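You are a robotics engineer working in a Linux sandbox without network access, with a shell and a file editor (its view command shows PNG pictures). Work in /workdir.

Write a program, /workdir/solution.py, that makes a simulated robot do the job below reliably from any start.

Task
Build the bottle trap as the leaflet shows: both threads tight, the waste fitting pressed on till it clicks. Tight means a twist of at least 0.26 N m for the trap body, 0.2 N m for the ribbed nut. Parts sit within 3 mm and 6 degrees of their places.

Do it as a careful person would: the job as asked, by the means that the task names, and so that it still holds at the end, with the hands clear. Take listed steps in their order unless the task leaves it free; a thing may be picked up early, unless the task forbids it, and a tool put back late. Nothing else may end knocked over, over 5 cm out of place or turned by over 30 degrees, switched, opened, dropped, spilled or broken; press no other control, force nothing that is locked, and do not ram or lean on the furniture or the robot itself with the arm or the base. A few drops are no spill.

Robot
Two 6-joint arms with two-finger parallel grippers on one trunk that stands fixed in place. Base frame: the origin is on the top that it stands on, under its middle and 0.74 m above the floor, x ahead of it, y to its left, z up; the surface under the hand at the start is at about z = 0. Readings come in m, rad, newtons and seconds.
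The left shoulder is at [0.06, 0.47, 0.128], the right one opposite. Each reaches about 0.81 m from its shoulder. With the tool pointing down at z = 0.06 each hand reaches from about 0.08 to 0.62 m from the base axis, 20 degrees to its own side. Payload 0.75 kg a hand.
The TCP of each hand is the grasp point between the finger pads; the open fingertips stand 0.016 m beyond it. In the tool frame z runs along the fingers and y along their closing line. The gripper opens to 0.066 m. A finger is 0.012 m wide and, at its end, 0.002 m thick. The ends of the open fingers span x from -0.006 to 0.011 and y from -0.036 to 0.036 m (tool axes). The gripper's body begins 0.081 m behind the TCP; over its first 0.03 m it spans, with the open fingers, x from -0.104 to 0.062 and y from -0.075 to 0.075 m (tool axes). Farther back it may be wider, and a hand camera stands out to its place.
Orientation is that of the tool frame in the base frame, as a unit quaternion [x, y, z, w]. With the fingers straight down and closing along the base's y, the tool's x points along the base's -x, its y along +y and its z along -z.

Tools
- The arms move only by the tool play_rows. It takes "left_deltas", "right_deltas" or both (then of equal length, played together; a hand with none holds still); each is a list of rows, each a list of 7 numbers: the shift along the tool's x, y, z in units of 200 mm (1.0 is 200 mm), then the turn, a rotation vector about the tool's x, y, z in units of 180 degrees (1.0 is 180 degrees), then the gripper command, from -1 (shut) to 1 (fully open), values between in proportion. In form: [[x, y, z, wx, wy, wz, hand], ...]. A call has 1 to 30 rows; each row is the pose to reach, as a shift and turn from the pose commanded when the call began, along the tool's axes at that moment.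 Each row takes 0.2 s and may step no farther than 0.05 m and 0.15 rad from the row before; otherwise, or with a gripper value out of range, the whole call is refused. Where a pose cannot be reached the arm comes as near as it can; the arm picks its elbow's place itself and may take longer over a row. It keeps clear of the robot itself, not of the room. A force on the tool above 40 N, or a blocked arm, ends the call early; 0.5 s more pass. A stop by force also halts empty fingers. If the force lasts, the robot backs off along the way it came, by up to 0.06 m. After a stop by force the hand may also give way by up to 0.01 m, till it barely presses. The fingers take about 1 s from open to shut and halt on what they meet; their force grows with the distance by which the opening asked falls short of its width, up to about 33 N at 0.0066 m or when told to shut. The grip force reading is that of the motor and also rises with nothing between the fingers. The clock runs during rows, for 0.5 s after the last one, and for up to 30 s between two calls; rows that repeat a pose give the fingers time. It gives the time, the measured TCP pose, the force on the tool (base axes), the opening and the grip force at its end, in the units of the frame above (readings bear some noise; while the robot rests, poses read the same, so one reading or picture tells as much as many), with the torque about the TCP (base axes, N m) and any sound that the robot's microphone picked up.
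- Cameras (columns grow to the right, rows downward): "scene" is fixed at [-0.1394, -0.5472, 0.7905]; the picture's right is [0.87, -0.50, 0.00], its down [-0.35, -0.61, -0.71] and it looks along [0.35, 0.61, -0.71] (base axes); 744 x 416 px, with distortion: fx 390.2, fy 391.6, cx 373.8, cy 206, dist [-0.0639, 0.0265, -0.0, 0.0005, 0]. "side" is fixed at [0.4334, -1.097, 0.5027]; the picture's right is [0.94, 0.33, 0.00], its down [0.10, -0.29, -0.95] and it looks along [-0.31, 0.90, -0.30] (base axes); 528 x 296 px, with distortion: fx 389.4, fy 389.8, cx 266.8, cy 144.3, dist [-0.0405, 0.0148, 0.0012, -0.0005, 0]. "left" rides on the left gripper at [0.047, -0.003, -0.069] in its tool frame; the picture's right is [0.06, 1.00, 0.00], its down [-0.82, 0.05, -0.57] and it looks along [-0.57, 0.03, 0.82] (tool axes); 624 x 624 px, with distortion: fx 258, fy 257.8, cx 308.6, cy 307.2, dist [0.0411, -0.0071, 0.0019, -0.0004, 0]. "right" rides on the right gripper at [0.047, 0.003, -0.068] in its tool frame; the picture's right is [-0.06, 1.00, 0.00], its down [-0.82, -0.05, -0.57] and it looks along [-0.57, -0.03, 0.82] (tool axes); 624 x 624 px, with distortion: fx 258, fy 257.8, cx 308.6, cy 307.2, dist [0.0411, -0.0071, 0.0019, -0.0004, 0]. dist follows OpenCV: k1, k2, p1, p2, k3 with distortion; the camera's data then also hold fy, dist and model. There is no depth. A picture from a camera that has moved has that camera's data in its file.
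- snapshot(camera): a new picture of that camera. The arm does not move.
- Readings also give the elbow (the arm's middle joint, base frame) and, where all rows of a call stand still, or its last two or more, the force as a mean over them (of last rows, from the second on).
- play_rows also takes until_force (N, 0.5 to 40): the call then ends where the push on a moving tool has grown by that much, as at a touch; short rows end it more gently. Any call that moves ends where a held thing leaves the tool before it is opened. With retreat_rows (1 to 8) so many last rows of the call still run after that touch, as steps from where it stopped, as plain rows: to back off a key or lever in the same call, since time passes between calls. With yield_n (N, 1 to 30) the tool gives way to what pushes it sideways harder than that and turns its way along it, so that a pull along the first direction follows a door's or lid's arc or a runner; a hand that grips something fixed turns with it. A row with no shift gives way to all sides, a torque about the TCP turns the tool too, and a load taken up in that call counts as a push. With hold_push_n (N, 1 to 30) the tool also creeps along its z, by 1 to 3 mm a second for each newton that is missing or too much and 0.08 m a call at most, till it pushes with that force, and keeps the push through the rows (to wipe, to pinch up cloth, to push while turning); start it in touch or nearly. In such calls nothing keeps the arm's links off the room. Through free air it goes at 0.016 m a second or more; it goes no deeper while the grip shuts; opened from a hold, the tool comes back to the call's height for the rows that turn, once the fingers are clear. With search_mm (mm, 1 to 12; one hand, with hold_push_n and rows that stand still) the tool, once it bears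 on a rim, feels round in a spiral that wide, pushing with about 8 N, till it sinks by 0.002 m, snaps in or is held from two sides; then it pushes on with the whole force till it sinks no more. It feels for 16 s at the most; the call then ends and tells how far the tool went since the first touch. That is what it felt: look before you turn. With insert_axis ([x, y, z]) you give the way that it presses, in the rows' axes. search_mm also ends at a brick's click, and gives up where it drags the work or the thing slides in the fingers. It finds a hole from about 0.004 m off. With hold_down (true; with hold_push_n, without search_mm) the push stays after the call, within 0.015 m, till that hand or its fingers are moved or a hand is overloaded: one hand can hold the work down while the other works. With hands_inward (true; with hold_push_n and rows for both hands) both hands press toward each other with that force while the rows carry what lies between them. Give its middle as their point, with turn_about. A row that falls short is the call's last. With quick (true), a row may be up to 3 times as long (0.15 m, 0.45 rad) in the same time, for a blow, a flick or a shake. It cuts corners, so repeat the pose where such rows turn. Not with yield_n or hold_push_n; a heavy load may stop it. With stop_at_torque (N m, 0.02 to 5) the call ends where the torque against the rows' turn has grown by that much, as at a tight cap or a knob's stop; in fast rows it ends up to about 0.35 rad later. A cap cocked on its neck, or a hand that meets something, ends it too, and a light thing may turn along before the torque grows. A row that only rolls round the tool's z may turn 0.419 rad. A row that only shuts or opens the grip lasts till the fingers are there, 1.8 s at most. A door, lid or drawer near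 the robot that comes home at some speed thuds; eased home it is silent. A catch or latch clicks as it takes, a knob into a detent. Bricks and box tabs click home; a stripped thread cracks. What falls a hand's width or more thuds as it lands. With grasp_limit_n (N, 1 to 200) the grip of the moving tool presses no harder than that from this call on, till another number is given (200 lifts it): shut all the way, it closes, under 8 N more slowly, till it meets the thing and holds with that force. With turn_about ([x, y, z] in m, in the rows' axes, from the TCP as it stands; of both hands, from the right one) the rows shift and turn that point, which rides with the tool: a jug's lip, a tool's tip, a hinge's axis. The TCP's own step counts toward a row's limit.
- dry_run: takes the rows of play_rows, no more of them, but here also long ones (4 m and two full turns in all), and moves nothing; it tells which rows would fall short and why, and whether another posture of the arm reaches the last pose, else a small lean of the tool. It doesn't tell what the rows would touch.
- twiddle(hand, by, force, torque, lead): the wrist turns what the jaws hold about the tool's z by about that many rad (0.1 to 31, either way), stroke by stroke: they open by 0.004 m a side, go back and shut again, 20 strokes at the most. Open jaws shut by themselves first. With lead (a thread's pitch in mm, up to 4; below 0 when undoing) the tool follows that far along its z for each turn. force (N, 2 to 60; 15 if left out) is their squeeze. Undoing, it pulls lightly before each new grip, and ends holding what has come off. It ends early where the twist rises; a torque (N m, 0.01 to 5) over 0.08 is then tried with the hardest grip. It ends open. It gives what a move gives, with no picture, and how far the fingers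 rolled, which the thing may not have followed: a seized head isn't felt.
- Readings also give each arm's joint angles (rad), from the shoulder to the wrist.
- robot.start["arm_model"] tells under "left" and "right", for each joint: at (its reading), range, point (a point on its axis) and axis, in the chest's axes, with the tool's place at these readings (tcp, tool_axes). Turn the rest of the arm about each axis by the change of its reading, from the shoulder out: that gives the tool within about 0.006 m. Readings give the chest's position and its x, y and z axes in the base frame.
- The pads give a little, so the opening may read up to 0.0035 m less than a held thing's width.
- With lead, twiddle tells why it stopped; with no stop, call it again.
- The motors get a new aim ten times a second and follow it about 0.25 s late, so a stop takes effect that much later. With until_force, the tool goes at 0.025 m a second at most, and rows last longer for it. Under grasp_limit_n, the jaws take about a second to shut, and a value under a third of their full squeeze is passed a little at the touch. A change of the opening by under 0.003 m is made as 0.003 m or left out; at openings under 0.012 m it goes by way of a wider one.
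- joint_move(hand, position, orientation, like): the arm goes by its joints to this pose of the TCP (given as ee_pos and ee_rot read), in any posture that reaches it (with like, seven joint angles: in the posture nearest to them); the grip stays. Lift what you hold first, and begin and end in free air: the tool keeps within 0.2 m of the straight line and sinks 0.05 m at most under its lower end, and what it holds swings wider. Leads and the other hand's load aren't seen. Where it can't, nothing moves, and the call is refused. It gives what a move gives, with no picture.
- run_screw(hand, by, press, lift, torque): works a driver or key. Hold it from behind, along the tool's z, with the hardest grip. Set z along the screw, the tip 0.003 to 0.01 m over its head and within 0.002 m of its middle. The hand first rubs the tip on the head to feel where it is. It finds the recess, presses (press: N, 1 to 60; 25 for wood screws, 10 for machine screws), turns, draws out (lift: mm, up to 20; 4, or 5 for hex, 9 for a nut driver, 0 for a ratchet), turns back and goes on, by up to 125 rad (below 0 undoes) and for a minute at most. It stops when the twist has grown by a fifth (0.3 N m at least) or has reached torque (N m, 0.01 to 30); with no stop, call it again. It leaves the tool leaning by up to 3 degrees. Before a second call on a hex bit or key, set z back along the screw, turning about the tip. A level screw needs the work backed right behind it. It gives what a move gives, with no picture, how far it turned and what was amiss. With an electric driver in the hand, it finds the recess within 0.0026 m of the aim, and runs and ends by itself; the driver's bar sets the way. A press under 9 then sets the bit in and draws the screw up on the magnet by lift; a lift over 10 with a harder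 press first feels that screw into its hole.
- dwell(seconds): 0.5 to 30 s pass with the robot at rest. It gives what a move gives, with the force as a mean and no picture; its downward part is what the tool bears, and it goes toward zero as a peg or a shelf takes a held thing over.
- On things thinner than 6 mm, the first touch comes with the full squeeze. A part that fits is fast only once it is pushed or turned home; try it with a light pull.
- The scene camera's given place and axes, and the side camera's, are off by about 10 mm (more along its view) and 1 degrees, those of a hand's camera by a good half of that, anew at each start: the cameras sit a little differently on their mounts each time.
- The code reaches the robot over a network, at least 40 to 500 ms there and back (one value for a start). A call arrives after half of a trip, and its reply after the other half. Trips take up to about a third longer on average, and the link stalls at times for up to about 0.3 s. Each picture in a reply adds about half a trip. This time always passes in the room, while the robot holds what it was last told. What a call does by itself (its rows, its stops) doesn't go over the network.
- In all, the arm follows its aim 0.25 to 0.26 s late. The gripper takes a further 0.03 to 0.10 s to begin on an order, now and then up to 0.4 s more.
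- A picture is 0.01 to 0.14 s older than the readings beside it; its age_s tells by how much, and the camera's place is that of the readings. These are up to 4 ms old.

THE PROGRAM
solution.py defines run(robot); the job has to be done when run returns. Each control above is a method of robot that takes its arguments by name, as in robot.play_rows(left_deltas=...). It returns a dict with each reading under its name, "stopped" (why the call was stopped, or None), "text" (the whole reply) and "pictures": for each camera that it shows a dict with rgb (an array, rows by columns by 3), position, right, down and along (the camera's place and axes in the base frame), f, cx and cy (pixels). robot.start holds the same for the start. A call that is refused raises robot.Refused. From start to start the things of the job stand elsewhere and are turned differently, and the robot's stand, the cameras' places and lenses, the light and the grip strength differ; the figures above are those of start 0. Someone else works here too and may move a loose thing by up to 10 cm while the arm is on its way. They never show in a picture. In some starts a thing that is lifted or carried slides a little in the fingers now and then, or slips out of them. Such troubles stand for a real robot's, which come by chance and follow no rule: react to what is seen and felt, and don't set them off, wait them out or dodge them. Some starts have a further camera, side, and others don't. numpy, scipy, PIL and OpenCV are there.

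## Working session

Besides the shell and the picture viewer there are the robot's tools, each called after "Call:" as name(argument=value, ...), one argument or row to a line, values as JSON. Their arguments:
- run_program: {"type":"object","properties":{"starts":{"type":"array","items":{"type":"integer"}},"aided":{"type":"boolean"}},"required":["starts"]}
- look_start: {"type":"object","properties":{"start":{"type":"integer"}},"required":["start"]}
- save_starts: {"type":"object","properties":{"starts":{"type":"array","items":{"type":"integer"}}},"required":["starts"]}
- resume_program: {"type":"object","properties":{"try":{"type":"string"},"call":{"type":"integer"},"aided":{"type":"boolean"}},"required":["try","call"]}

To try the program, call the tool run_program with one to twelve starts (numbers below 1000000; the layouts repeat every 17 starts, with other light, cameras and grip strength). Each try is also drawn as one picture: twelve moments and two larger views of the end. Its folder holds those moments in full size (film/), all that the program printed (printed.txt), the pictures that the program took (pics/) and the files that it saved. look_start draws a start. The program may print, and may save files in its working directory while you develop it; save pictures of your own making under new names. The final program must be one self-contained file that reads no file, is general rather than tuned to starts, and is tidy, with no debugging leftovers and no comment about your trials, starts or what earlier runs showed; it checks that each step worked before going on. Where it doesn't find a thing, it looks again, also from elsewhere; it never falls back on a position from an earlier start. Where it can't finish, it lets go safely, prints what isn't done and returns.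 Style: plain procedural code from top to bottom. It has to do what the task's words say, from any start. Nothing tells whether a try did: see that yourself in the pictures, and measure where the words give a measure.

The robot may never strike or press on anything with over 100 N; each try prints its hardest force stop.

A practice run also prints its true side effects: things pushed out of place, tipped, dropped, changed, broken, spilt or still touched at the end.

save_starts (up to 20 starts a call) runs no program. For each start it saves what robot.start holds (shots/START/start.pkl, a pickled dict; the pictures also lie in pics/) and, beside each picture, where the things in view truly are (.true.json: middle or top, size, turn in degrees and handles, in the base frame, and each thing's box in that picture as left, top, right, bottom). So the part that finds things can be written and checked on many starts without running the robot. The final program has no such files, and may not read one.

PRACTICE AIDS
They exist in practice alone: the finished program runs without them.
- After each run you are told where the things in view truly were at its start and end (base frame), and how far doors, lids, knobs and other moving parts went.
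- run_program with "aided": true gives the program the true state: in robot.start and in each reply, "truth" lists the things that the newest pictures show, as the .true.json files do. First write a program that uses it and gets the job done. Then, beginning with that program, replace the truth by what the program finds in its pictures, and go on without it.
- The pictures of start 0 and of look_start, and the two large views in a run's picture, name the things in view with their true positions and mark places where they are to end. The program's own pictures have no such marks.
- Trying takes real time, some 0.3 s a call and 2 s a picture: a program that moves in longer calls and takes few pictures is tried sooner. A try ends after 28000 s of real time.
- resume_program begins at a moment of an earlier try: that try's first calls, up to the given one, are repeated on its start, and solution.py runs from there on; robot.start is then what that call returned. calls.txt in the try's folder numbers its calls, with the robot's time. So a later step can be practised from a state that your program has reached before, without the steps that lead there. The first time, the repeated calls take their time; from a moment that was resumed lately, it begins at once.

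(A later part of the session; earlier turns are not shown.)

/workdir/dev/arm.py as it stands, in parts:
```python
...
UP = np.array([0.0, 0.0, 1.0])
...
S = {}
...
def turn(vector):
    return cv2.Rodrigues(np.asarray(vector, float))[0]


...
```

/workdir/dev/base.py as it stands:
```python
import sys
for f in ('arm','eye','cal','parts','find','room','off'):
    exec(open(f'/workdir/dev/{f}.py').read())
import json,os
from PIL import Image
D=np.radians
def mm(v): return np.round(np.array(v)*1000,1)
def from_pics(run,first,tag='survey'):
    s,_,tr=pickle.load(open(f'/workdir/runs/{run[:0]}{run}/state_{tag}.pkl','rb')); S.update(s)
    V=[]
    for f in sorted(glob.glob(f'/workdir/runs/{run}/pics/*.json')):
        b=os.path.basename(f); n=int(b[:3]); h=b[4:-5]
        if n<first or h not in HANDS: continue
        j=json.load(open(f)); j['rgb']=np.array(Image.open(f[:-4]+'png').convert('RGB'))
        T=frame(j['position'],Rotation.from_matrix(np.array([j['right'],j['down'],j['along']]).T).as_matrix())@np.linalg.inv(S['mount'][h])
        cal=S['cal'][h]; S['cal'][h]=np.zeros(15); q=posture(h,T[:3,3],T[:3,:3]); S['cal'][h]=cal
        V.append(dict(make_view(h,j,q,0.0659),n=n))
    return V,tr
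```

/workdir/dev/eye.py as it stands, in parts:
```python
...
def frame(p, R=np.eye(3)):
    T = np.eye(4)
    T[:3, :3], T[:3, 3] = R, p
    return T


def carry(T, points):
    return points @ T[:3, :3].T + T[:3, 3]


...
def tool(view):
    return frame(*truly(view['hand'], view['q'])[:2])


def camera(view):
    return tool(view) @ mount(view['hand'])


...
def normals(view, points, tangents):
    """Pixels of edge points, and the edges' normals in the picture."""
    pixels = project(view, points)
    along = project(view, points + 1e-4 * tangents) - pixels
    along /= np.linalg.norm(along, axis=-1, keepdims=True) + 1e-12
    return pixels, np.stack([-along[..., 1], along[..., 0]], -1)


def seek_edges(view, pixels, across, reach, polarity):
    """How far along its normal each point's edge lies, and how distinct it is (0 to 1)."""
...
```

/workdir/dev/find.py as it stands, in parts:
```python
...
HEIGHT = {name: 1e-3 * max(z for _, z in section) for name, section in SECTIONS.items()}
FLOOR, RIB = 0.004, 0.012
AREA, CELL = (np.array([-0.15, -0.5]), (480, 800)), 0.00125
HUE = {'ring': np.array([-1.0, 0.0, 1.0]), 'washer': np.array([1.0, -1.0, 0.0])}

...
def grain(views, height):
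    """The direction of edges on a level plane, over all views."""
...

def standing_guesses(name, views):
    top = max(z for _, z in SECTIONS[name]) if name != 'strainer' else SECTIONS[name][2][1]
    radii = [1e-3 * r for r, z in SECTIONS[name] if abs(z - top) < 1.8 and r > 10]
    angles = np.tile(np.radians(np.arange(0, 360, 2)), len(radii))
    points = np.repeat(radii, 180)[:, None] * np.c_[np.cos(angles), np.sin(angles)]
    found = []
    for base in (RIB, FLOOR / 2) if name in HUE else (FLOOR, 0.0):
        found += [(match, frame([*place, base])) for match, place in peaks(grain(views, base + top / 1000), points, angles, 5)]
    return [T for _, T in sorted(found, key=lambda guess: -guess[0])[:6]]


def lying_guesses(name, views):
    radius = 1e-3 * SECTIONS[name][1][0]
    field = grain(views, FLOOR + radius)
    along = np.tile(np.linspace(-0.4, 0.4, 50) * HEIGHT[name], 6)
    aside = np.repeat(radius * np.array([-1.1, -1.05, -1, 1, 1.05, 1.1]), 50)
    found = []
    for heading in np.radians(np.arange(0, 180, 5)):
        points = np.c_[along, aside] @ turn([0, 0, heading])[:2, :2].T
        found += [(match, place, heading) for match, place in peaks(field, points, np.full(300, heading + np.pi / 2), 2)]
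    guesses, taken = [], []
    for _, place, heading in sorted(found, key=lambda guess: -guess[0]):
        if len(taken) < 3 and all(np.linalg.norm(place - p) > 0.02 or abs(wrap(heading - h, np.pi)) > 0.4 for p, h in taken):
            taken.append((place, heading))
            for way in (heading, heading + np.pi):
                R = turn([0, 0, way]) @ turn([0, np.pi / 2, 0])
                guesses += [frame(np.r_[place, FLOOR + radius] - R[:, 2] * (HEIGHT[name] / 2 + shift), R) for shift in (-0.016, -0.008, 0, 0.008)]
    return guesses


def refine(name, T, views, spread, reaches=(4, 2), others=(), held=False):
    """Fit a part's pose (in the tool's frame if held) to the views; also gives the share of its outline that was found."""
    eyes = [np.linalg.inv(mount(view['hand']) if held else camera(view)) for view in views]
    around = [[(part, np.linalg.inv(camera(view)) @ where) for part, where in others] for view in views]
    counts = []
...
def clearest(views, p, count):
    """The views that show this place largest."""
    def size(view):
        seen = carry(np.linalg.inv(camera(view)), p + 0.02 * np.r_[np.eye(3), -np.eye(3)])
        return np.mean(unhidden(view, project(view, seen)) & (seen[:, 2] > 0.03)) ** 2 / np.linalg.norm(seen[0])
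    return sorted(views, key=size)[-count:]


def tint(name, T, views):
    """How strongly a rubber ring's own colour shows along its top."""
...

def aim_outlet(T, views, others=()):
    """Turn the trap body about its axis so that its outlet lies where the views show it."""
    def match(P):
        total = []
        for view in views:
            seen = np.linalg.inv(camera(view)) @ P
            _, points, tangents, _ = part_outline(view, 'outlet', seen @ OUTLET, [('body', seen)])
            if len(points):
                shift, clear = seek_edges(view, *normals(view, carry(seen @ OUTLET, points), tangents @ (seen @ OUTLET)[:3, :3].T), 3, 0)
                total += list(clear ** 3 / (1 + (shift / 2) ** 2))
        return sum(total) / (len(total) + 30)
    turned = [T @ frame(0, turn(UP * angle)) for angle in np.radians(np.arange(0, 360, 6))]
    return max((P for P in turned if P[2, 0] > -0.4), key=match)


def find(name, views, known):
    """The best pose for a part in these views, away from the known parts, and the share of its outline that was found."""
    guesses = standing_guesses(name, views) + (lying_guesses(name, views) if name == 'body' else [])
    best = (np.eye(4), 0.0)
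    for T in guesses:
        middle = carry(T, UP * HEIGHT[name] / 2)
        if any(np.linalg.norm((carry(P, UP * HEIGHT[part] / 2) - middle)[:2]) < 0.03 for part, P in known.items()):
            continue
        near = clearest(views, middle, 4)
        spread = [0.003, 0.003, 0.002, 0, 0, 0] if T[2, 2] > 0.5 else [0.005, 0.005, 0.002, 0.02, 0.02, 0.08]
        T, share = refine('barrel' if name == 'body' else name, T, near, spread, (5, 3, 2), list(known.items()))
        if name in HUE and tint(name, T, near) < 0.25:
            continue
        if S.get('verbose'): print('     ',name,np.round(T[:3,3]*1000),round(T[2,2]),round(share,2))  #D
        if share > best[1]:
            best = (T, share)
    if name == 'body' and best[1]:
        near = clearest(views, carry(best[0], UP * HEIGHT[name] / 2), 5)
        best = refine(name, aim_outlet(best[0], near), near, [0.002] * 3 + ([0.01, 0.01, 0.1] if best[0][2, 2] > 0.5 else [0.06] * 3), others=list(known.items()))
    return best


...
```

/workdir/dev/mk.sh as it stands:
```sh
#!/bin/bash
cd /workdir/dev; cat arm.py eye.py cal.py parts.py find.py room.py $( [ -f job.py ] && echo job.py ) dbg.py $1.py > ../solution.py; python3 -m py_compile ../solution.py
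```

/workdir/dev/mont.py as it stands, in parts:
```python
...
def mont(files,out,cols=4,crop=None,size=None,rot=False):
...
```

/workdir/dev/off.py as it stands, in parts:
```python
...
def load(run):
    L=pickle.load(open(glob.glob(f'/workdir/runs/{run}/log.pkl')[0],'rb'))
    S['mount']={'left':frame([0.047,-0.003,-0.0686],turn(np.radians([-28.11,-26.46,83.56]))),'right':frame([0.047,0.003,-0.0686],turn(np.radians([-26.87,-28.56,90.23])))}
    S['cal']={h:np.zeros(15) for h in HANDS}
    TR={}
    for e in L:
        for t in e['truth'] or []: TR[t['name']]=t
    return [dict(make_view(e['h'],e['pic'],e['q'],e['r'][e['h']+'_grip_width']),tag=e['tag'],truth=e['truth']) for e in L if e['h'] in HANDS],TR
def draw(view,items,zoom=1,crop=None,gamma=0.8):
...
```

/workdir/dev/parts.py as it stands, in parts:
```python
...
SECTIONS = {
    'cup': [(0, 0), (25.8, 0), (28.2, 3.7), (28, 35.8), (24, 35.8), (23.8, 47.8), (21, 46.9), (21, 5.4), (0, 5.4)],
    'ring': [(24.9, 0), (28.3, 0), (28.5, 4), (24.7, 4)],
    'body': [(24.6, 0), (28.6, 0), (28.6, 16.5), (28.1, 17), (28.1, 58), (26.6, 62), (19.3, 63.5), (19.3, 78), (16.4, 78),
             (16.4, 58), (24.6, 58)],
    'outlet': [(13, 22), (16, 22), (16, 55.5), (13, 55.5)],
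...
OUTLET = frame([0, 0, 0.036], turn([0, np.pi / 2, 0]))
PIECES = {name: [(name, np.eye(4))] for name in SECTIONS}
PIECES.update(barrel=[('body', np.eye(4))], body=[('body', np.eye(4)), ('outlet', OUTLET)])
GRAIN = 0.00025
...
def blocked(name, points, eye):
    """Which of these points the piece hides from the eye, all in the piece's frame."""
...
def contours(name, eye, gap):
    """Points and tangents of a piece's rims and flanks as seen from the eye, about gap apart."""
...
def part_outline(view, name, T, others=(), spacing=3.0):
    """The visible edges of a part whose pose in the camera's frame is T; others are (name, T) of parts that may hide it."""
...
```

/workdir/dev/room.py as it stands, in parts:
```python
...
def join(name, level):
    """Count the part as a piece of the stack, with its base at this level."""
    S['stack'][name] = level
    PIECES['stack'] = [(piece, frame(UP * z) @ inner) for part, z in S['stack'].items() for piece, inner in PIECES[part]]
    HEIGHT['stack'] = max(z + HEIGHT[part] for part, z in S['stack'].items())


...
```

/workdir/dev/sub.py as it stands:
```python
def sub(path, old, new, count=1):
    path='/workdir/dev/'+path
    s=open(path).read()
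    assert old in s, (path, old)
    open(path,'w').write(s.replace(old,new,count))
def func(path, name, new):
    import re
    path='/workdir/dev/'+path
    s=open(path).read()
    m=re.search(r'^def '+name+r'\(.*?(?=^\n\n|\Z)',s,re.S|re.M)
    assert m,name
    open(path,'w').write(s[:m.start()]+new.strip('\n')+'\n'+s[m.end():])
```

```bash
cd /workdir; cat dev/off.py dev/mont.py; python3 - <<'EOF'
import json,glob,collections
c=collections.Counter()
for f in glob.glob('/workdir/shots/*/pics/000_scene.true.json'):
    j=json.load(open(f)); j=j if isinstance(j,list) else j.get('things',j)
    for t in j:
        if 'washer' in t['name'] or 'ring' in t['name']: c[(t['name'],tuple(t['size']))]+=1
print(c)
EOF
grep -h "shut" -A2 runs/0[23]*_start5/printed.txt runs/04[012]_start5/printed.txt | grep -i "w 0.03[5-9]" | head -20 | cut -c1-200
```

```text
import pickle,sys,time,glob
sys.path.insert(0,'/workdir/dev')
from mont import mont
np.set_printoptions(precision=2,suppress=True,linewidth=200)
def load(run):
    L=pickle.load(open(glob.glob(f'/workdir/runs/{run}/log.pkl')[0],'rb'))
    S['mount']={'left':frame([0.047,-0.003,-0.0686],turn(np.radians([-28.11,-26.46,83.56]))),'right':frame([0.047,0.003,-0.0686],turn(np.radians([-26.87,-28.56,90.23])))}
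    S['cal']={h:np.zeros(15) for h in HANDS}
    TR={}
    for e in L:
        for t in e['truth'] or []: TR[t['name']]=t
    return [dict(make_view(e['h'],e['pic'],e['q'],e['r'][e['h']+'_grip_width']),tag=e['tag'],truth=e['truth']) for e in L if e['h'] in HANDS],TR
def draw(view,items,zoom=1,crop=None,gamma=0.8):
    im=(255*(view['rgb']/255.)**gamma).astype(np.uint8)
    x0,y0=0,0
    if crop is not None:
        x0,y0,w=crop; im=cv2.copyMakeBorder(im,400,400,400,400,0)[y0+400:y0+w+400,x0+400:x0+w+400]
    im=cv2.resize(im,None,fx=zoom,fy=zoom,interpolation=cv2.INTER_CUBIC)
    for k,(T,P) in enumerate(items):
        if len(P)==0: continue
        for u in (project(view,carry(T,P))-[x0,y0]+0.5)*zoom-0.5:
            if 0<=u[0]<im.shape[1]-1 and 0<=u[1]<im.shape[0]-1: cv2.circle(im,(int(u[0]*8),int(u[1]*8)),8,[(0,255,0),(255,0,255),(0,255,255),(255,255,0)][k%4],-1,cv2.LINE_AA,3)
    return im
def showcal(c): return f"{np.degrees(c[:6])} {c[6:9]*1000} {np.degrees(c[9:12])} {c[12:]*1000}"
import sys
from PIL import Image, ImageDraw
def mont(files,out,cols=4,crop=None,size=None,rot=False):
    ims=[]
    for f in files:
        i=Image.open(f).convert('RGB') if isinstance(f,str) else Image.fromarray(f)
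        if crop: i=i.crop(crop)
        if rot: i=i.rotate(180)
        if size: i=i.resize((size,int(size*i.size[1]/i.size[0])),Image.LANCZOS)
        if isinstance(f,str): ImageDraw.Draw(i).text((3,3),f.split('/')[-1],fill=(255,0,255))
        ims.append(i)
    w=max(i.size[0] for i in ims); h=max(i.size[1] for i in ims)
    rows=(len(ims)+cols-1)//cols
    W=Image.new('RGB',(w*cols,h*rows))
    for j,i in enumerate(ims): W.paste(i,((j%cols)*w,(j//cols)*h))
    W.save(out)
if __name__=='__main__':
    mont(sys.argv[4:],sys.argv[1],int(sys.argv[2]),size=int(sys.argv[3]))
Counter({('sealing ring', (0.057, 0.057, 0.004)): 17, ('rubber washer', (0.039, 0.039, 0.006)): 17})
#199 424s shut left p [129.1 275.5  85.1] z [ 0. -0.] q5 -0.24 F [-1.2, 2.9, 5.0] T [0.07, -0.03, 0.03] w 0.0378 g 33.0
#236 489s shut left p [145.4  -2.4 125.1] z [0.6 0.4] q5 -2.86 F [0.7, -3.9, 0.4] T [0.26, 0.14, 0.02] w 0.0372 g 33.1
#244 507s shut left p [147.9  -6.1 122.4] z [0.8 0.2] q5 -2.85 F [0.6, -0.8, -0.3] T [0.06, 0.09, -0.02] w 0.0369 g 33.4
#362 715s shut right p [  81.9 -203.6   28.1] z [-0.4 -0.6] q5 0.7 F [-1.3, -5.3, -2.6] T [0.05, -0.09, 0.02] w 0.039 g 0.0
#364 716s  right p [  82.  -202.3   41.2] z [-0.4 -0.5] q5 0.7 F [1.0, -1.3, -9.4] T [0.42, 0.02, -0.08] w 0.039 g 0.1
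#378 740s shut right p [  82.1 -203.3   27.3] z [-0.2 -0.3] q5 0.87 F [-0.4, -1.6, -2.4] T [0.05, -0.06, 0.09] w 0.0381 g 0.3
#380 742s  right p [  82.1 -202.1   40.8] z [-0.2 -0.2] q5 0.87 F [-0.6, -0.8, -10.5] T [0.39, -0.02, -0.03] w 0.0381 g 0.8
#202 404s shut left p [128.5 275.   85.1] z [0.  0.3] q5 -0.25 F [2.8, -3.1, 10.5] T [0.13, 0.39, -0.04] w 0.0375 g 33.3
   held body [-1.   0.1 80.1] tilt [ 0.6 -0.1] moved [-0.1 -0.1 -0.9] w 0.0375 0.72
   held body [-1.   0.1 80.2] tilt [ 0.5 -0. ] moved [ 0.  -0.1  0.1] w 0.0375 0.65
```

```bash
cd /workdir; cat > /tmp/a.py <<'EOF'
exec(open('/workdir/dev/base.py').read())
def lg(run):
    L,s=pickle.load(open(f'/workdir/runs/{run}/log.pkl','rb')); S.update(s); return L
L=lg('044_start23')
V=[v for v in L if 455<v['n']<500]
print([(v['n'],v['hand'],v['width']) for v in V])
ims=[]
for v in V[:4]:
    ims.append(draw(v,[],3,(210,190,200))[::-1,::-1].copy())
L=lg('044_start22')
V=[v for v in L if 440<v['n']<452]
print([(v['n'],v['hand'],v['width']) for v in V])
for v in V[:2]:
    ims.append(draw(v,[],3,(210,190,200))[::-1,::-1].copy())
mont(ims,'/workdir/pics/a.png',3)
EOF
python3 /tmp/a.py
```

```text
[(457, 'left', 0.0661), (462, 'left', 0.0383), (465, 'left', 0.0383), (479, 'left', 0.0661), (491, 'right', 0.0661), (498, 'left', 0.0661)]
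[(443, 'right', 0.066), (448, 'right', 0.0379), (450, 'right', 0.0379)]
```

View /workdir/pics/a.png

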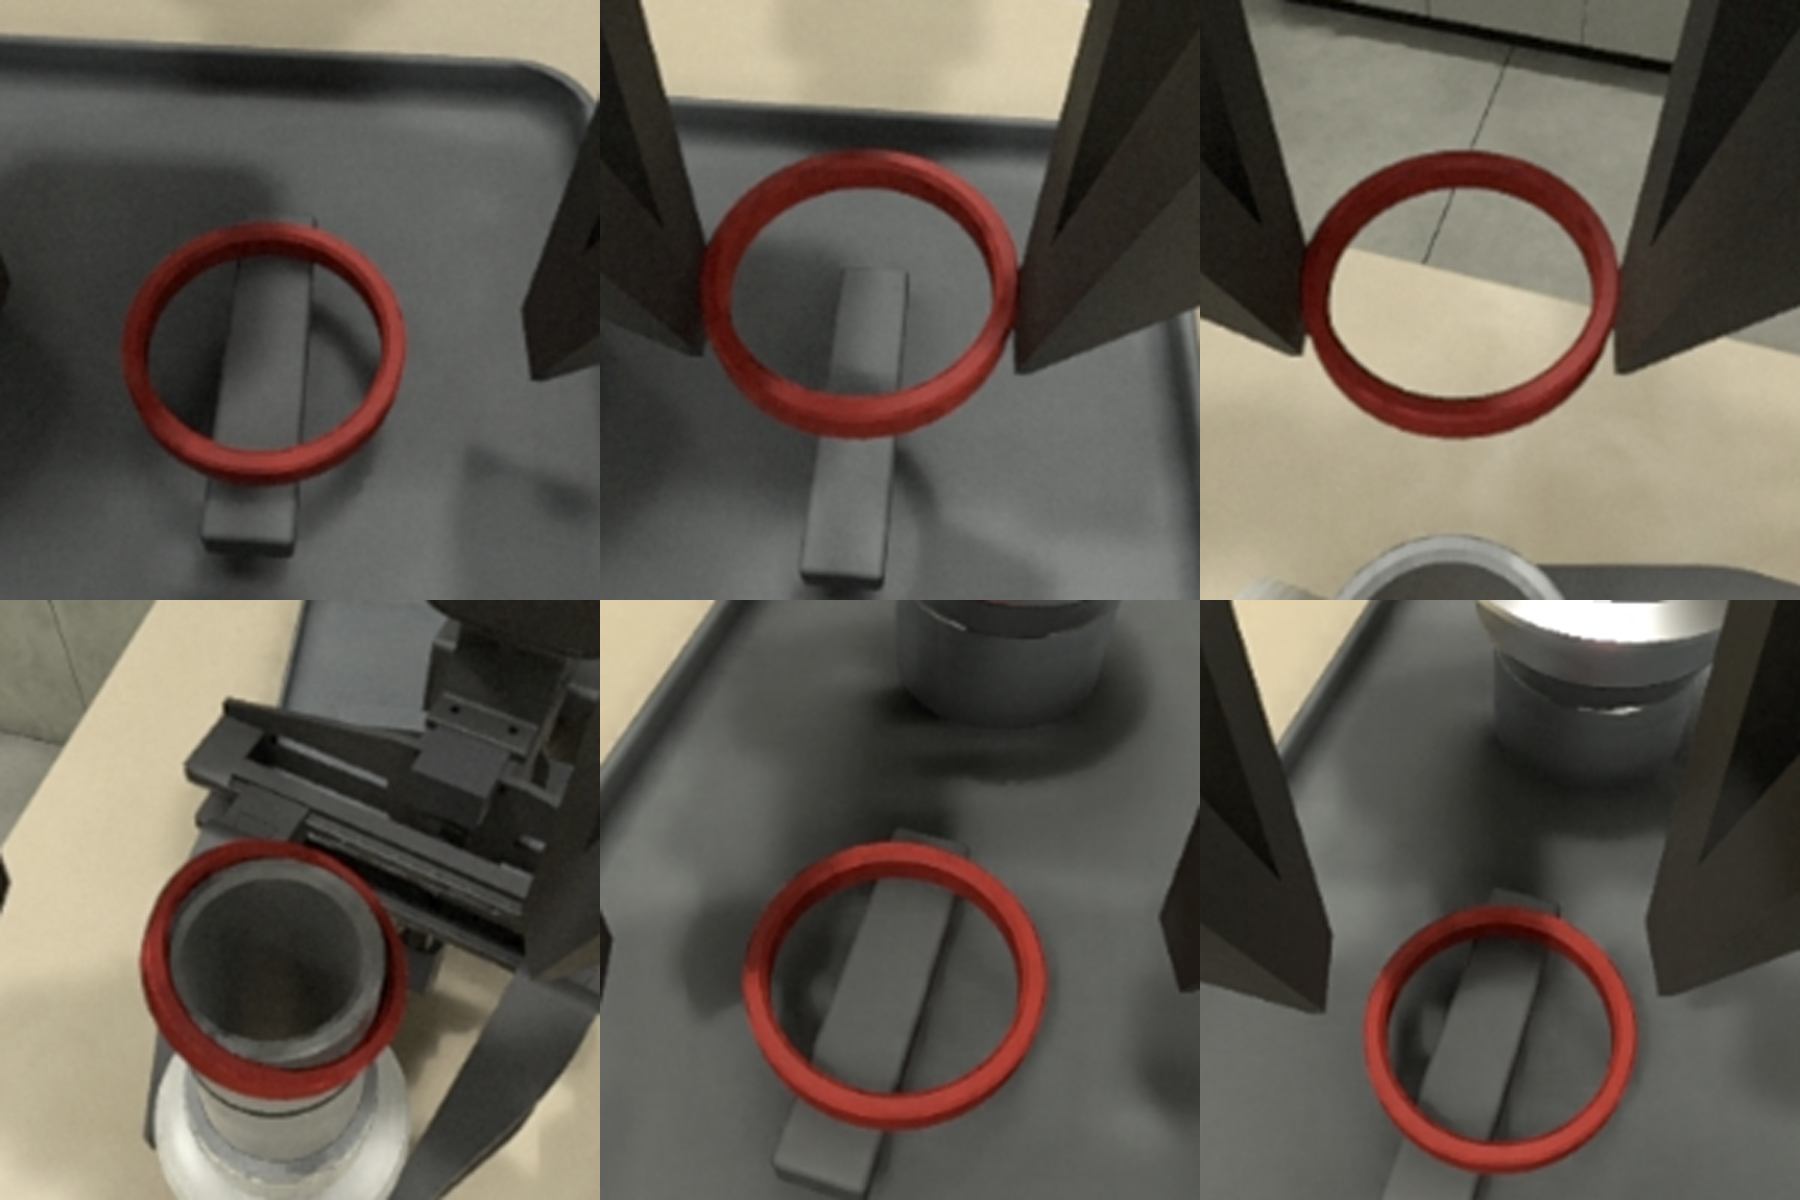

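```bash
cd /workdir; cat > /tmp/a.py <<'EOF'
exec(open('/workdir/dev/base.py').read())
def lg(run):
    L,s=pickle.load(open(f'/workdir/runs/{run}/log.pkl','rb')); S.update(s); return L
L=lg('044_start27')
V=[v for v in L if 202<v['n']<226]
print([(v['n'],mm(tool(v)[:3,3])) for v in V])
ims=[cv2.resize(v['rgb'][::-1,::-1],(460,460)) for v in V[:3]]
mont(ims,'/workdir/pics/b.png',3)
a=Image.open('/workdir/pics/b.png'); import glob
fs=sorted(glob.glob('/workdir/runs/044_start27/film/*'));print(fs[-3:])
b=Image.open(fs[-1]).convert('RGB'); c=Image.open('/workdir/runs/044_start27/pics/000_scene.png').convert('RGB')
W=Image.new('RGB',(max(a.size[0],b.size[0]+c.size[0]),460+max(b.size[1],c.size[1]))); W.paste(a,(0,0)); W.paste(b,(0,460)); W.paste(c,(b.size[0],460)); W.save('/workdir/pics/a.png')
EOF
python3 /tmp/a.py; sed -n 1,12p runs/044_start27/printed.txt; sed -n 1,12p runs/044_start23/printed.txt;  sed -n 204,213p runs/044_start27/calls.txt
```

```text
[(206, array([ 34.9, 223.9,  56.4])), (209, array([ 27.8, 185.9,  55.9])), (219, array([ 35.8, 225.8,  56. ])), (222, array([ 26.7, 199.5,  41.2]))]
['/workdir/runs/044_start27/film/09_332s.png', '/workdir/runs/044_start27/film/10_391s.png', '/workdir/runs/044_start27/film/11_474s.png']
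  found ring [ 35.8 225.2  12.4] 1.0 0.73
  found washer [  67.5 -199.9   12. ] 1.0 0.78
  found nut [ 245.4 -310.1    4.5] 1.0 0.78
  found cup [102.5   9.6   2.5] 1.0 0.57
  found tube [ 45.8 306.5   3.9] 1.0 0.69
  found fitting [ 241.7 -188.4    4.9] 1.0 0.66
  found body [258.2 179.9  32.6] 0.0 0.15
  found strainer [ 155.8 -292.7    3.2] 1.0 0.65
   dry [122.5   9.6 140. ] left hand would fall short: row 12, 13, 14, 15, 16, 17, 18, 19, 20, 21, 22, 23, 24 (row 12: joint 6 at its end (1 is at the shoulder); short by 0.002 m and 1.623 rad; another posture of the arm reaches the last pose)
   dry [122.5   9.6 140. ] right hand would fall short: row 12, 13, 14, 15, 16, 17, 18, 19, 20, 21, 22, 23, 24 (row 12: joint 6 at its end (1 is at the shoulder); short by 0.001 m and 1.71 rad; another posture of the arm reaches the last pose)
  shares [0.58 0.71 0.85]
CHECKPOINT 0 call 125 sim 237 10:27:34
  found ring [ 171.  -212.8   11.4] 1.0 0.81
  found washer [196.2 235.   12.1] 1.0 0.85
  found nut [183.4 304.8   3.4] 1.0 0.82
  found cup [147.8  42.5  -1.5] 1.0 0.72
  found tube [  94.9 -277.6    3.3] 1.0 0.74
  found fitting [123.8 218.5   4.4] 1.0 0.76
  found body [267.2 313.   32.9] -0.01 0.16
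  found strainer [ 34.1 291.2   4.1] 1.0 0.73
   dry [167.8  42.5 140. ] left hand would fall short: row 12, 13, 14, 15, 16, 17, 18, 19, 20, 21, 22, 23, 24 (row 12: joint 6 at its end (1 is at the shoulder); short by 0.001 m and 1.71 rad; another posture of the arm reaches the last pose)
   dry [167.8  42.5 140. ] right hand would fall short: row 12, 13, 14, 15, 16, 17, 18, 19, 20, 21, 22, 23, 24 (row 12: joint 6 at its end (1 is at the shoulder); short by 0.001 m and 1.588 rad; another posture of the arm reaches the last pose)
  shares [0.64 0.8  0.9 ]
CHECKPOINT 0 call 125 sim 219 10:27:16
204 401.7 s play_rows
205 403.4 s dwell
206 403.6 s snapshot
207 405.3 s play_rows
208 407.0 s dwell
209 407.2 s snapshot
210 409.9 s play_rows
211 411.6 s play_rows
212 412.5 s joint_move
213 413.8 s play_rows
```

View /workdir/pics/a.png

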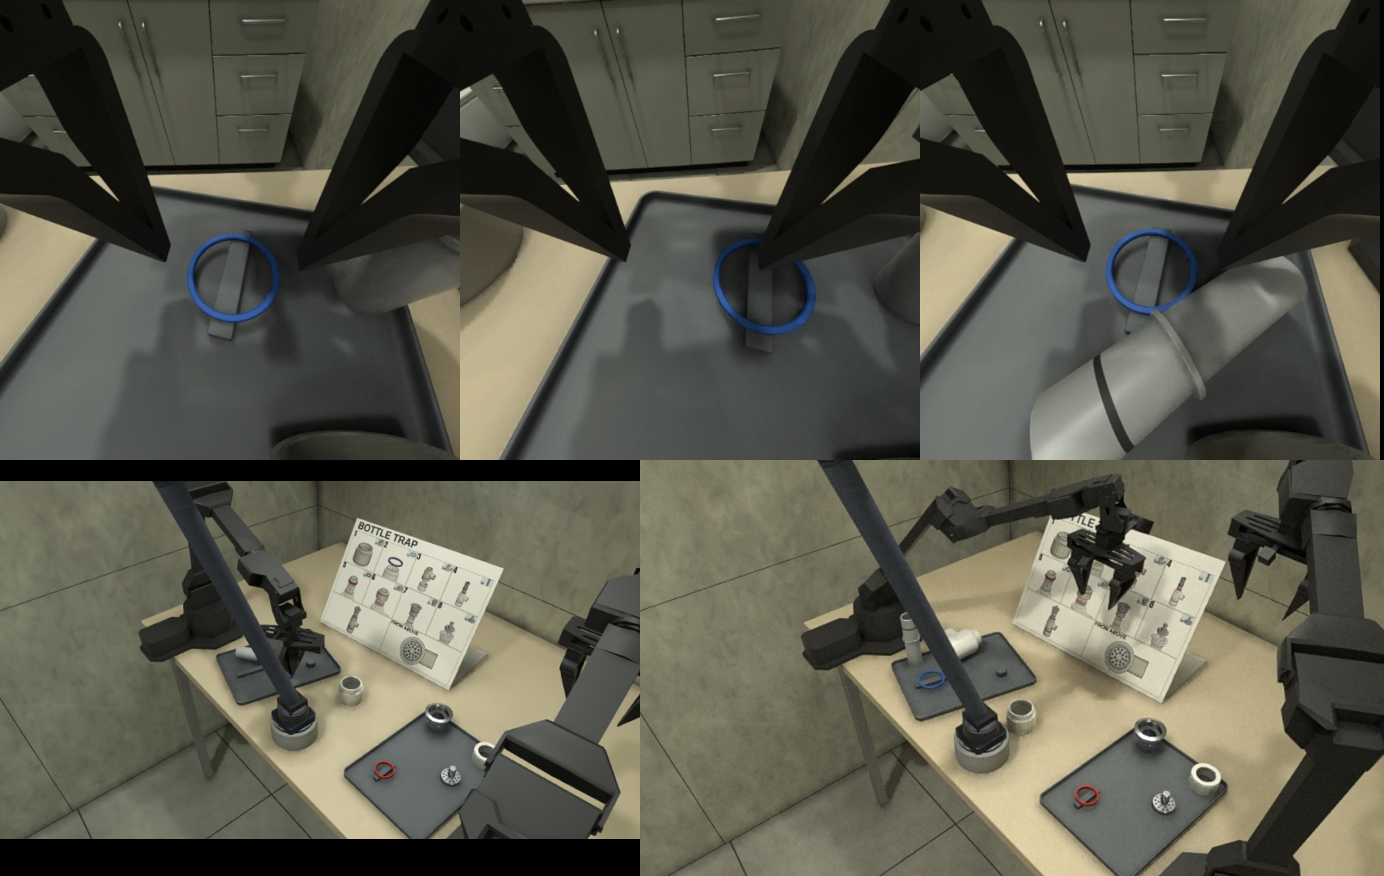

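```bash
cd /workdir; cat >> dev/base.py <<'EOF'
def lg(run,tag=None):
    L,s=pickle.load(open(f'/workdir/runs/{run}/log.pkl','rb')); S.update(s)
    if tag: S.update(pickle.load(open(f'/workdir/runs/{run}/state_{tag}.pkl','rb'))[0])
    for n,l in list(S['stack'].items()): join(n,l)
    return L
EOF
cat > /tmp/a.py <<'EOF'
exec(open('/workdir/dev/base.py').read())
ims=[]
for run,h in (('044_start23','right'),('044_start27','left')):
    L=lg(run,'0'); V=[v for v in L if v['n']<=125][:18]
    print([(v['n'],v['hand'][0]) for v in V])
    S['verbose']=1
    T,sh=find('body',V,S['things']); print(mm(T[:3,3]),sh)
    f=grain(V,0.032); g=np.hypot(*f)
    ims.append(cv2.cvtColor(np.uint8(np.clip(g[::-1,::-1]*400,0,255)),cv2.COLOR_GRAY2RGB))
    mont([cv2.resize(v['rgb'][::-1,::-1],(200,200)) for v in V if v['hand']==h],f'/tmp/{run}.png',9)
mont(ims,'/tmp/g.png',2)
W=Image.new('RGB',(1800,880)); W.paste(Image.open('/tmp/g.png'),(0,0)); W.paste(Image.open('/tmp/044_start23.png'),(0,480)); W.paste(Image.open('/tmp/044_start27.png'),(0,680)); W.save('/workdir/pics/a.png')
EOF
python3 /tmp/a.py | cut -c1-250 | awk 'NR<3 || /^\[/ || NR%4==0'
```

```text
[(10, 'l'), (14, 'l'), (18, 'l'), (22, 'l'), (26, 'l'), (30, 'l'), (34, 'l'), (38, 'l'), (42, 'l'), (47, 'r'), (51, 'r'), (55, 'r'), (59, 'r'), (63, 'r'), (67, 'r'), (71, 'r'), (75, 'r'), (79, 'r')]
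      body [275. 235.  34.] 0 0.19
      body [275. 219.  33.] 0 0.13
      body [274. 296.  33.] 0 0.15
      body [280. 245.  32.] 0 0.16
      body [266. 321.  33.] 0 0.17
      body [  22. -310.   32.] 0 0.3
      body [  -4. -237.   32.] 0 0.32
[  18.6 -301.4   32.2] 0.7275888680397236
[(10, 'l'), (14, 'l'), (18, 'l'), (22, 'l'), (26, 'l'), (30, 'l'), (34, 'l'), (38, 'l'), (42, 'l'), (47, 'r'), (51, 'r'), (55, 'r'), (59, 'r'), (63, 'r'), (67, 'r'), (71, 'r'), (75, 'r'), (79, 'r')]
      body [103.  37.   4.] 1 0.19
      body [-29. 242.  32.] 0 0.12
      body [-30. 337.  33.] 0 0.16
      body [  26. -366.   32.] 0 0.2
      body [ 121. -367.   31.] 0 0.18
      body [257. 169.  31.] 0 0.21
      body [274. 261.  33.] 0 0.16
[258.2 175.6  30.7] 0.15757163349087386
```

View /workdir/pics/a.png

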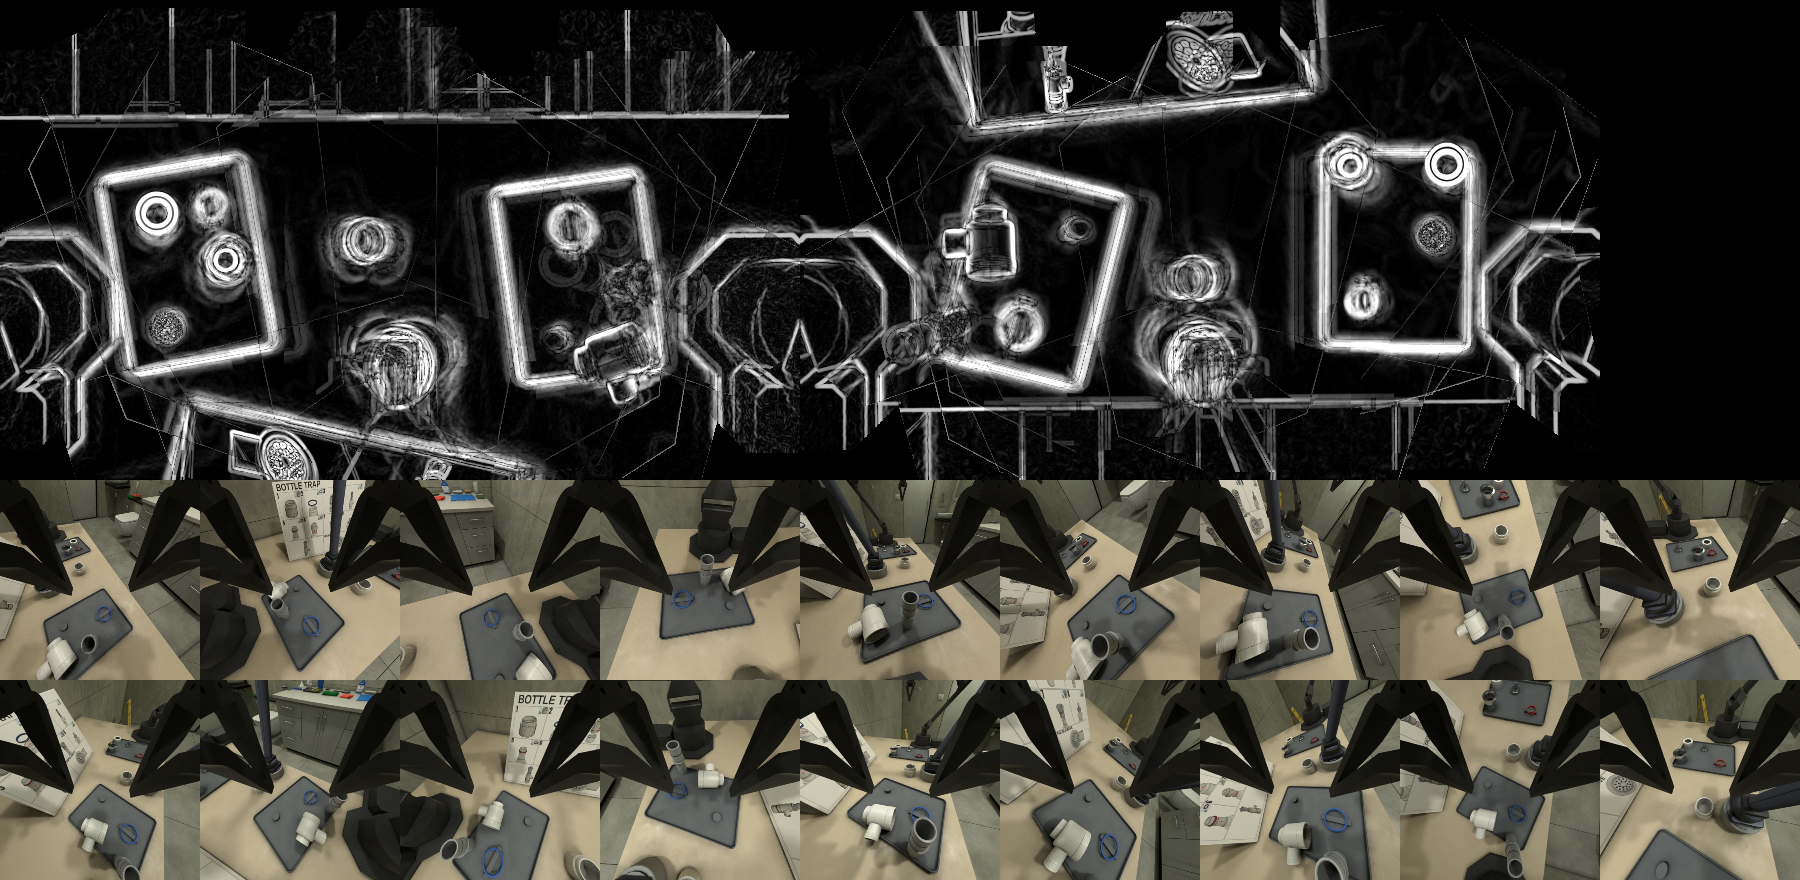

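```bash
cd /workdir/dev; cp -r /workdir/dev /tmp/dev_044; cat > /tmp/ed2.py <<'EOF'
from sub import *
sub('parts.py',"PIECES.update(barrel=[('body', np.eye(4))], body=[('body', np.eye(4)), ('outlet', OUTLET)])","PIECES['body'].append(('outlet', OUTLET))")
sub('find.py',"AREA, CELL = (np.array([-0.15, -0.5]), (480, 800)), 0.00125","AREA, CELL = (np.array([-0.15, -0.5]), (480, 800)), 0.00125\nLYING = {'cup': 90, 'body': 90, 'tube': 87.6, 'nut': 90, 'fitting': 78, 'strainer': 118}")
func('find.py','peaks','''
def peaks(match, count):
    """The highest matches on the plane, each with its place."""
    found = []
    for _ in range(count):
        i, j = np.unravel_index(match.argmax(), match.shape)
        found.append((float(match[i, j]), AREA[0] + CELL * np.array([i, j])))
        match[max(i - 8, 0):i + 9, max(j - 8, 0):j + 9] = -1
    return found


def agreement(fields, points, normal_angles):
    """For each place, how well edges through these points, with these normals, agree with the field that goes with each."""
    match = np.zeros((AREA[1][0] - 120, AREA[1][1] - 120), np.float32)
    for field, (i, j), angle in zip(fields, np.int32(np.round(points[:, :2] / CELL)) + 60, normal_angles):
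        for channel, wave in zip(field, (np.cos, np.sin)):
            cv2.scaleAdd(channel[i:i + match.shape[0], j:j + match.shape[1]], wave(2 * angle) / len(points), match, match)
    return np.pad(match, 60)
''')
func('find.py','standing_guesses','''
def standing_guesses(name, views):
    piece, inner = max(PIECES[name], key=lambda entry: entry[1][2, 3] + HEIGHT[entry[0]] * entry[1][2, 2])
    top = max(z for r, z in SECTIONS[piece] if r > 10)
    radii = [1e-3 * r for r, z in SECTIONS[piece] if abs(z - top) < 1.8 and r > 10]
    angles = np.tile(np.radians(np.arange(0, 360, 3)), len(radii))
    points = np.repeat(radii, 120)[:, None] * np.c_[np.cos(angles), np.sin(angles)]
    found = []
    for base in (RIB, FLOOR / 2) if name in HUE else (FLOOR, 0.0):
        field = grain(views, base + inner[2, 3] + top / 1000)
        found += [(match, frame([*place, base])) for match, place in peaks(agreement([field] * len(points), points, angles), 5)]
    return [T for _, T in sorted(found, key=lambda guess: -guess[0])[:6]]
''')
func('find.py','lying_guesses','''
def lying_guesses(name, views):
    R = turn([0, np.radians(LYING[name]), 0])
    lowest = 1e-3 * min(r * R[2, 0] + z * R[2, 2] for r, z in SECTIONS[name])
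    T = frame([-R[0, 2] * HEIGHT[name] / 2, 0, FLOOR / 2 - lowest], R)
    points, tangents = contours(name, R[2], 0.003)
    keep = ~blocked(name, points, R[2]) & (np.abs(tangents @ R[2]) < 0.5)
    points, tangents = carry(T, points[keep]), tangents[keep] @ R.T
    levels = np.round(points[:, 2] / 0.004)
    fields = {level: cv2.GaussianBlur(grain(views, 0.004 * level).T, (0, 0), 1.0).T for level in set(levels)}
    fields = {level: np.ascontiguousarray(field / (np.hypot(*field) + 0.15)) for level, field in fields.items()}
    found = []
    for heading in np.radians(np.arange(0, 360, 5)):
        spin = frame(0, turn(UP * heading))
        match = agreement([fields[level] for level in levels], carry(spin, points), np.arctan2(tangents[:, 0], -tangents[:, 1]) + heading)
        found += [(score, frame([*place, 0]) @ spin @ T) for score, place in peaks(match, 2)]
    guesses = []
    for score, P in sorted(found, key=lambda guess: -guess[0]):
        if len(guesses) < 8 and all(np.linalg.norm(P[:3, 3] - Q[:3, 3]) > 0.01 or P[:3, 2] @ Q[:3, 2] < 0.95 for Q in guesses):
            guesses.append(P)
            if S.get('verbose'): print('      guess', mm(P[:3, 3]), round(score, 2))  #D
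    return guesses
''')
func('find.py','aim_outlet','''
def aim_outlet(T, outlet, views):
    """Turn a part about its axis so that its outlet lies where the views show it."""
    def match(P):
        total = []
        for view in views:
            seen = np.linalg.inv(camera(view)) @ P
            _, points, tangents, _ = part_outline(view, 'outlet', seen @ outlet, [('barrel', seen)])
            if len(points):
                shift, clear = seek_edges(view, *normals(view, carry(seen @ outlet, points), tangents @ (seen @ outlet)[:3, :3].T), 3, 0)
                total += list(clear ** 3 / (1 + (shift / 2) ** 2))
        return sum(total) / (len(total) + 30)
    turned = [T @ frame(0, turn(UP * angle)) for angle in np.radians(np.arange(0, 360, 6))]
    return max((P for P in turned if P[2, 0] > -0.4), key=match)
''')
func('find.py','find','''
def find(name, views, known):
    """The best pose for a part in these views, away from the known parts, and the share of its outline that was found."""
    PIECES['barrel'] = [(piece, inner) for piece, inner in PIECES[name] if piece != 'outlet']
    best = (np.eye(4), 0.0)
    for guesses, spread in ((standing_guesses, [0.003, 0.003, 0.002, 0, 0, 0]), (lying_guesses, [0.004, 0.004, 0.003, 0.04, 0.04, 0.08])):
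        for T in guesses(name, views) if guesses is standing_guesses or (name in LYING and best[1] < 0.6) else []:
            middle = carry(T, UP * HEIGHT[name] / 2)
            if any(np.linalg.norm(carry(P, UP * HEIGHT[part] / 2) - middle) < 0.025 for part, P in known.items()):
                continue
            near = clearest(views, middle, 4)
            T, share = refine('barrel', T, near, spread, (5, 3, 2), list(known.items()))
            if S.get('verbose'): print('     ',name,np.round(T[:3,3]*1000),round(T[2,2]),round(share,2))  #D
            if share > best[1] and (name not in HUE or tint(name, T, near) > 0.25):
                best = (T, share)
    if 'outlet' in dict(PIECES[name]) and best[1]:
        near = clearest(views, carry(best[0], UP * HEIGHT[name] / 2), 5)
        spread = [0.002] * 3 + ([0, 0, 0.1] if best[0][2, 2] > 0.5 else [0.06] * 3)
        best = refine(name, aim_outlet(best[0], dict(PIECES[name])['outlet'], near), near, spread, others=list(known.items()))
    return best
''')
EOF
PYTHONPATH=. python3 /tmp/ed2.py; cat > /tmp/a.py <<'EOF'
exec(open('/workdir/dev/base.py').read())
for run in sys.argv[1:]:
    L=lg(run,'0'); V=[v for v in L if v['n']<=82]
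    known={}; out=[]; t=time.time()
    for name in ('ring', 'washer', 'nut', 'cup', 'tube', 'fitting', 'body', 'strainer'):
        S['verbose']=name=='body' and run[-2:] in ('27',)
        T,sh=find(name,V,known); known[name]=T; out.append(f"{name} {np.round(T[:3,3]*1000).astype(int)} {T[2,2]:.0f} {sh:.2f}")
    print(run,round(time.time()-t),'; '.join(out))
EOF
python3 /tmp/a.py 044_start27 044_start23 043_start12 044_start21
```

```text
      body [103. -19.  -0.] 1 0.16
      body [104. -21.   3.] 1 0.16
      body [ 45. 305.  -0.] 1 0.28
      body [103.  37.   4.] 1 0.19
      guess [108.5 261.2  30.6] 0.7
      guess [169.  260.   30.6] 0.55
      guess [186.4 262.1  30.6] 0.52
      guess [97.9 46.4 30.6] 0.49
      guess [102.5 -27.8  30.6] 0.49
      guess [122.3 260.   30.6] 0.49
      guess [108.6 251.2  30.6] 0.45
      guess [ 262.4 -169.9   30.6] 0.45
      body [108. 260.  32.] 0 0.75
      body [169. 262.  31.] 0 0.43
      body [185. 262.  27.] 0 0.33
      body [123. 261.  31.] 0 0.39
      body [109. 252.  31.] 0 0.33
044_start27 18 ring [ 35 224  12] 1 0.75; washer [  68 -200   12] 1 0.80; nut [ 245 -309    5] 1 0.81; cup [101   7   0] 1 0.66; tube [ 45 305   4] 1 0.74; fitting [ 241 -188    5] 1 0.75; body [108 260  32] -0 0.67; strainer [ 156 -293    4] 1 0.70
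044_start23 17 ring [ 170 -212   12] 1 0.82; washer [197 234  11] 1 0.86; nut [184 304   3] 1 0.83; cup [148  42   0] 1 0.78; tube [  95 -276    4] 1 0.74; fitting [124 217   4] 1 0.78; body [  19 -301   32] -0 0.73; strainer [ 34 290   4] 1 0.75
043_start12 17 ring [ 92 252  12] 1 0.82; washer [  30 -176   13] 1 0.81; nut [  29 -262    5] 1 0.79; cup [127  15   0] 1 0.71; tube [173 185   4] 1 0.75; fitting [ 114 -161    4] 1 0.82; body [145 304  33] -0 0.74; strainer [ 149 -270    5] 1 0.70
044_start21 11 ring [ 81 202  13] 1 0.82; washer [  83 -188   13] 1 0.85; nut [ 237 -195    4] 1 0.83; cup [112  -7   1] 1 0.73; tube [248 253   4] 1 0.69; fitting [ 158 -193    4] 1 0.77; body [169 257   4] 1 0.74; strainer [ 234 -309    4] 1 0.68
```

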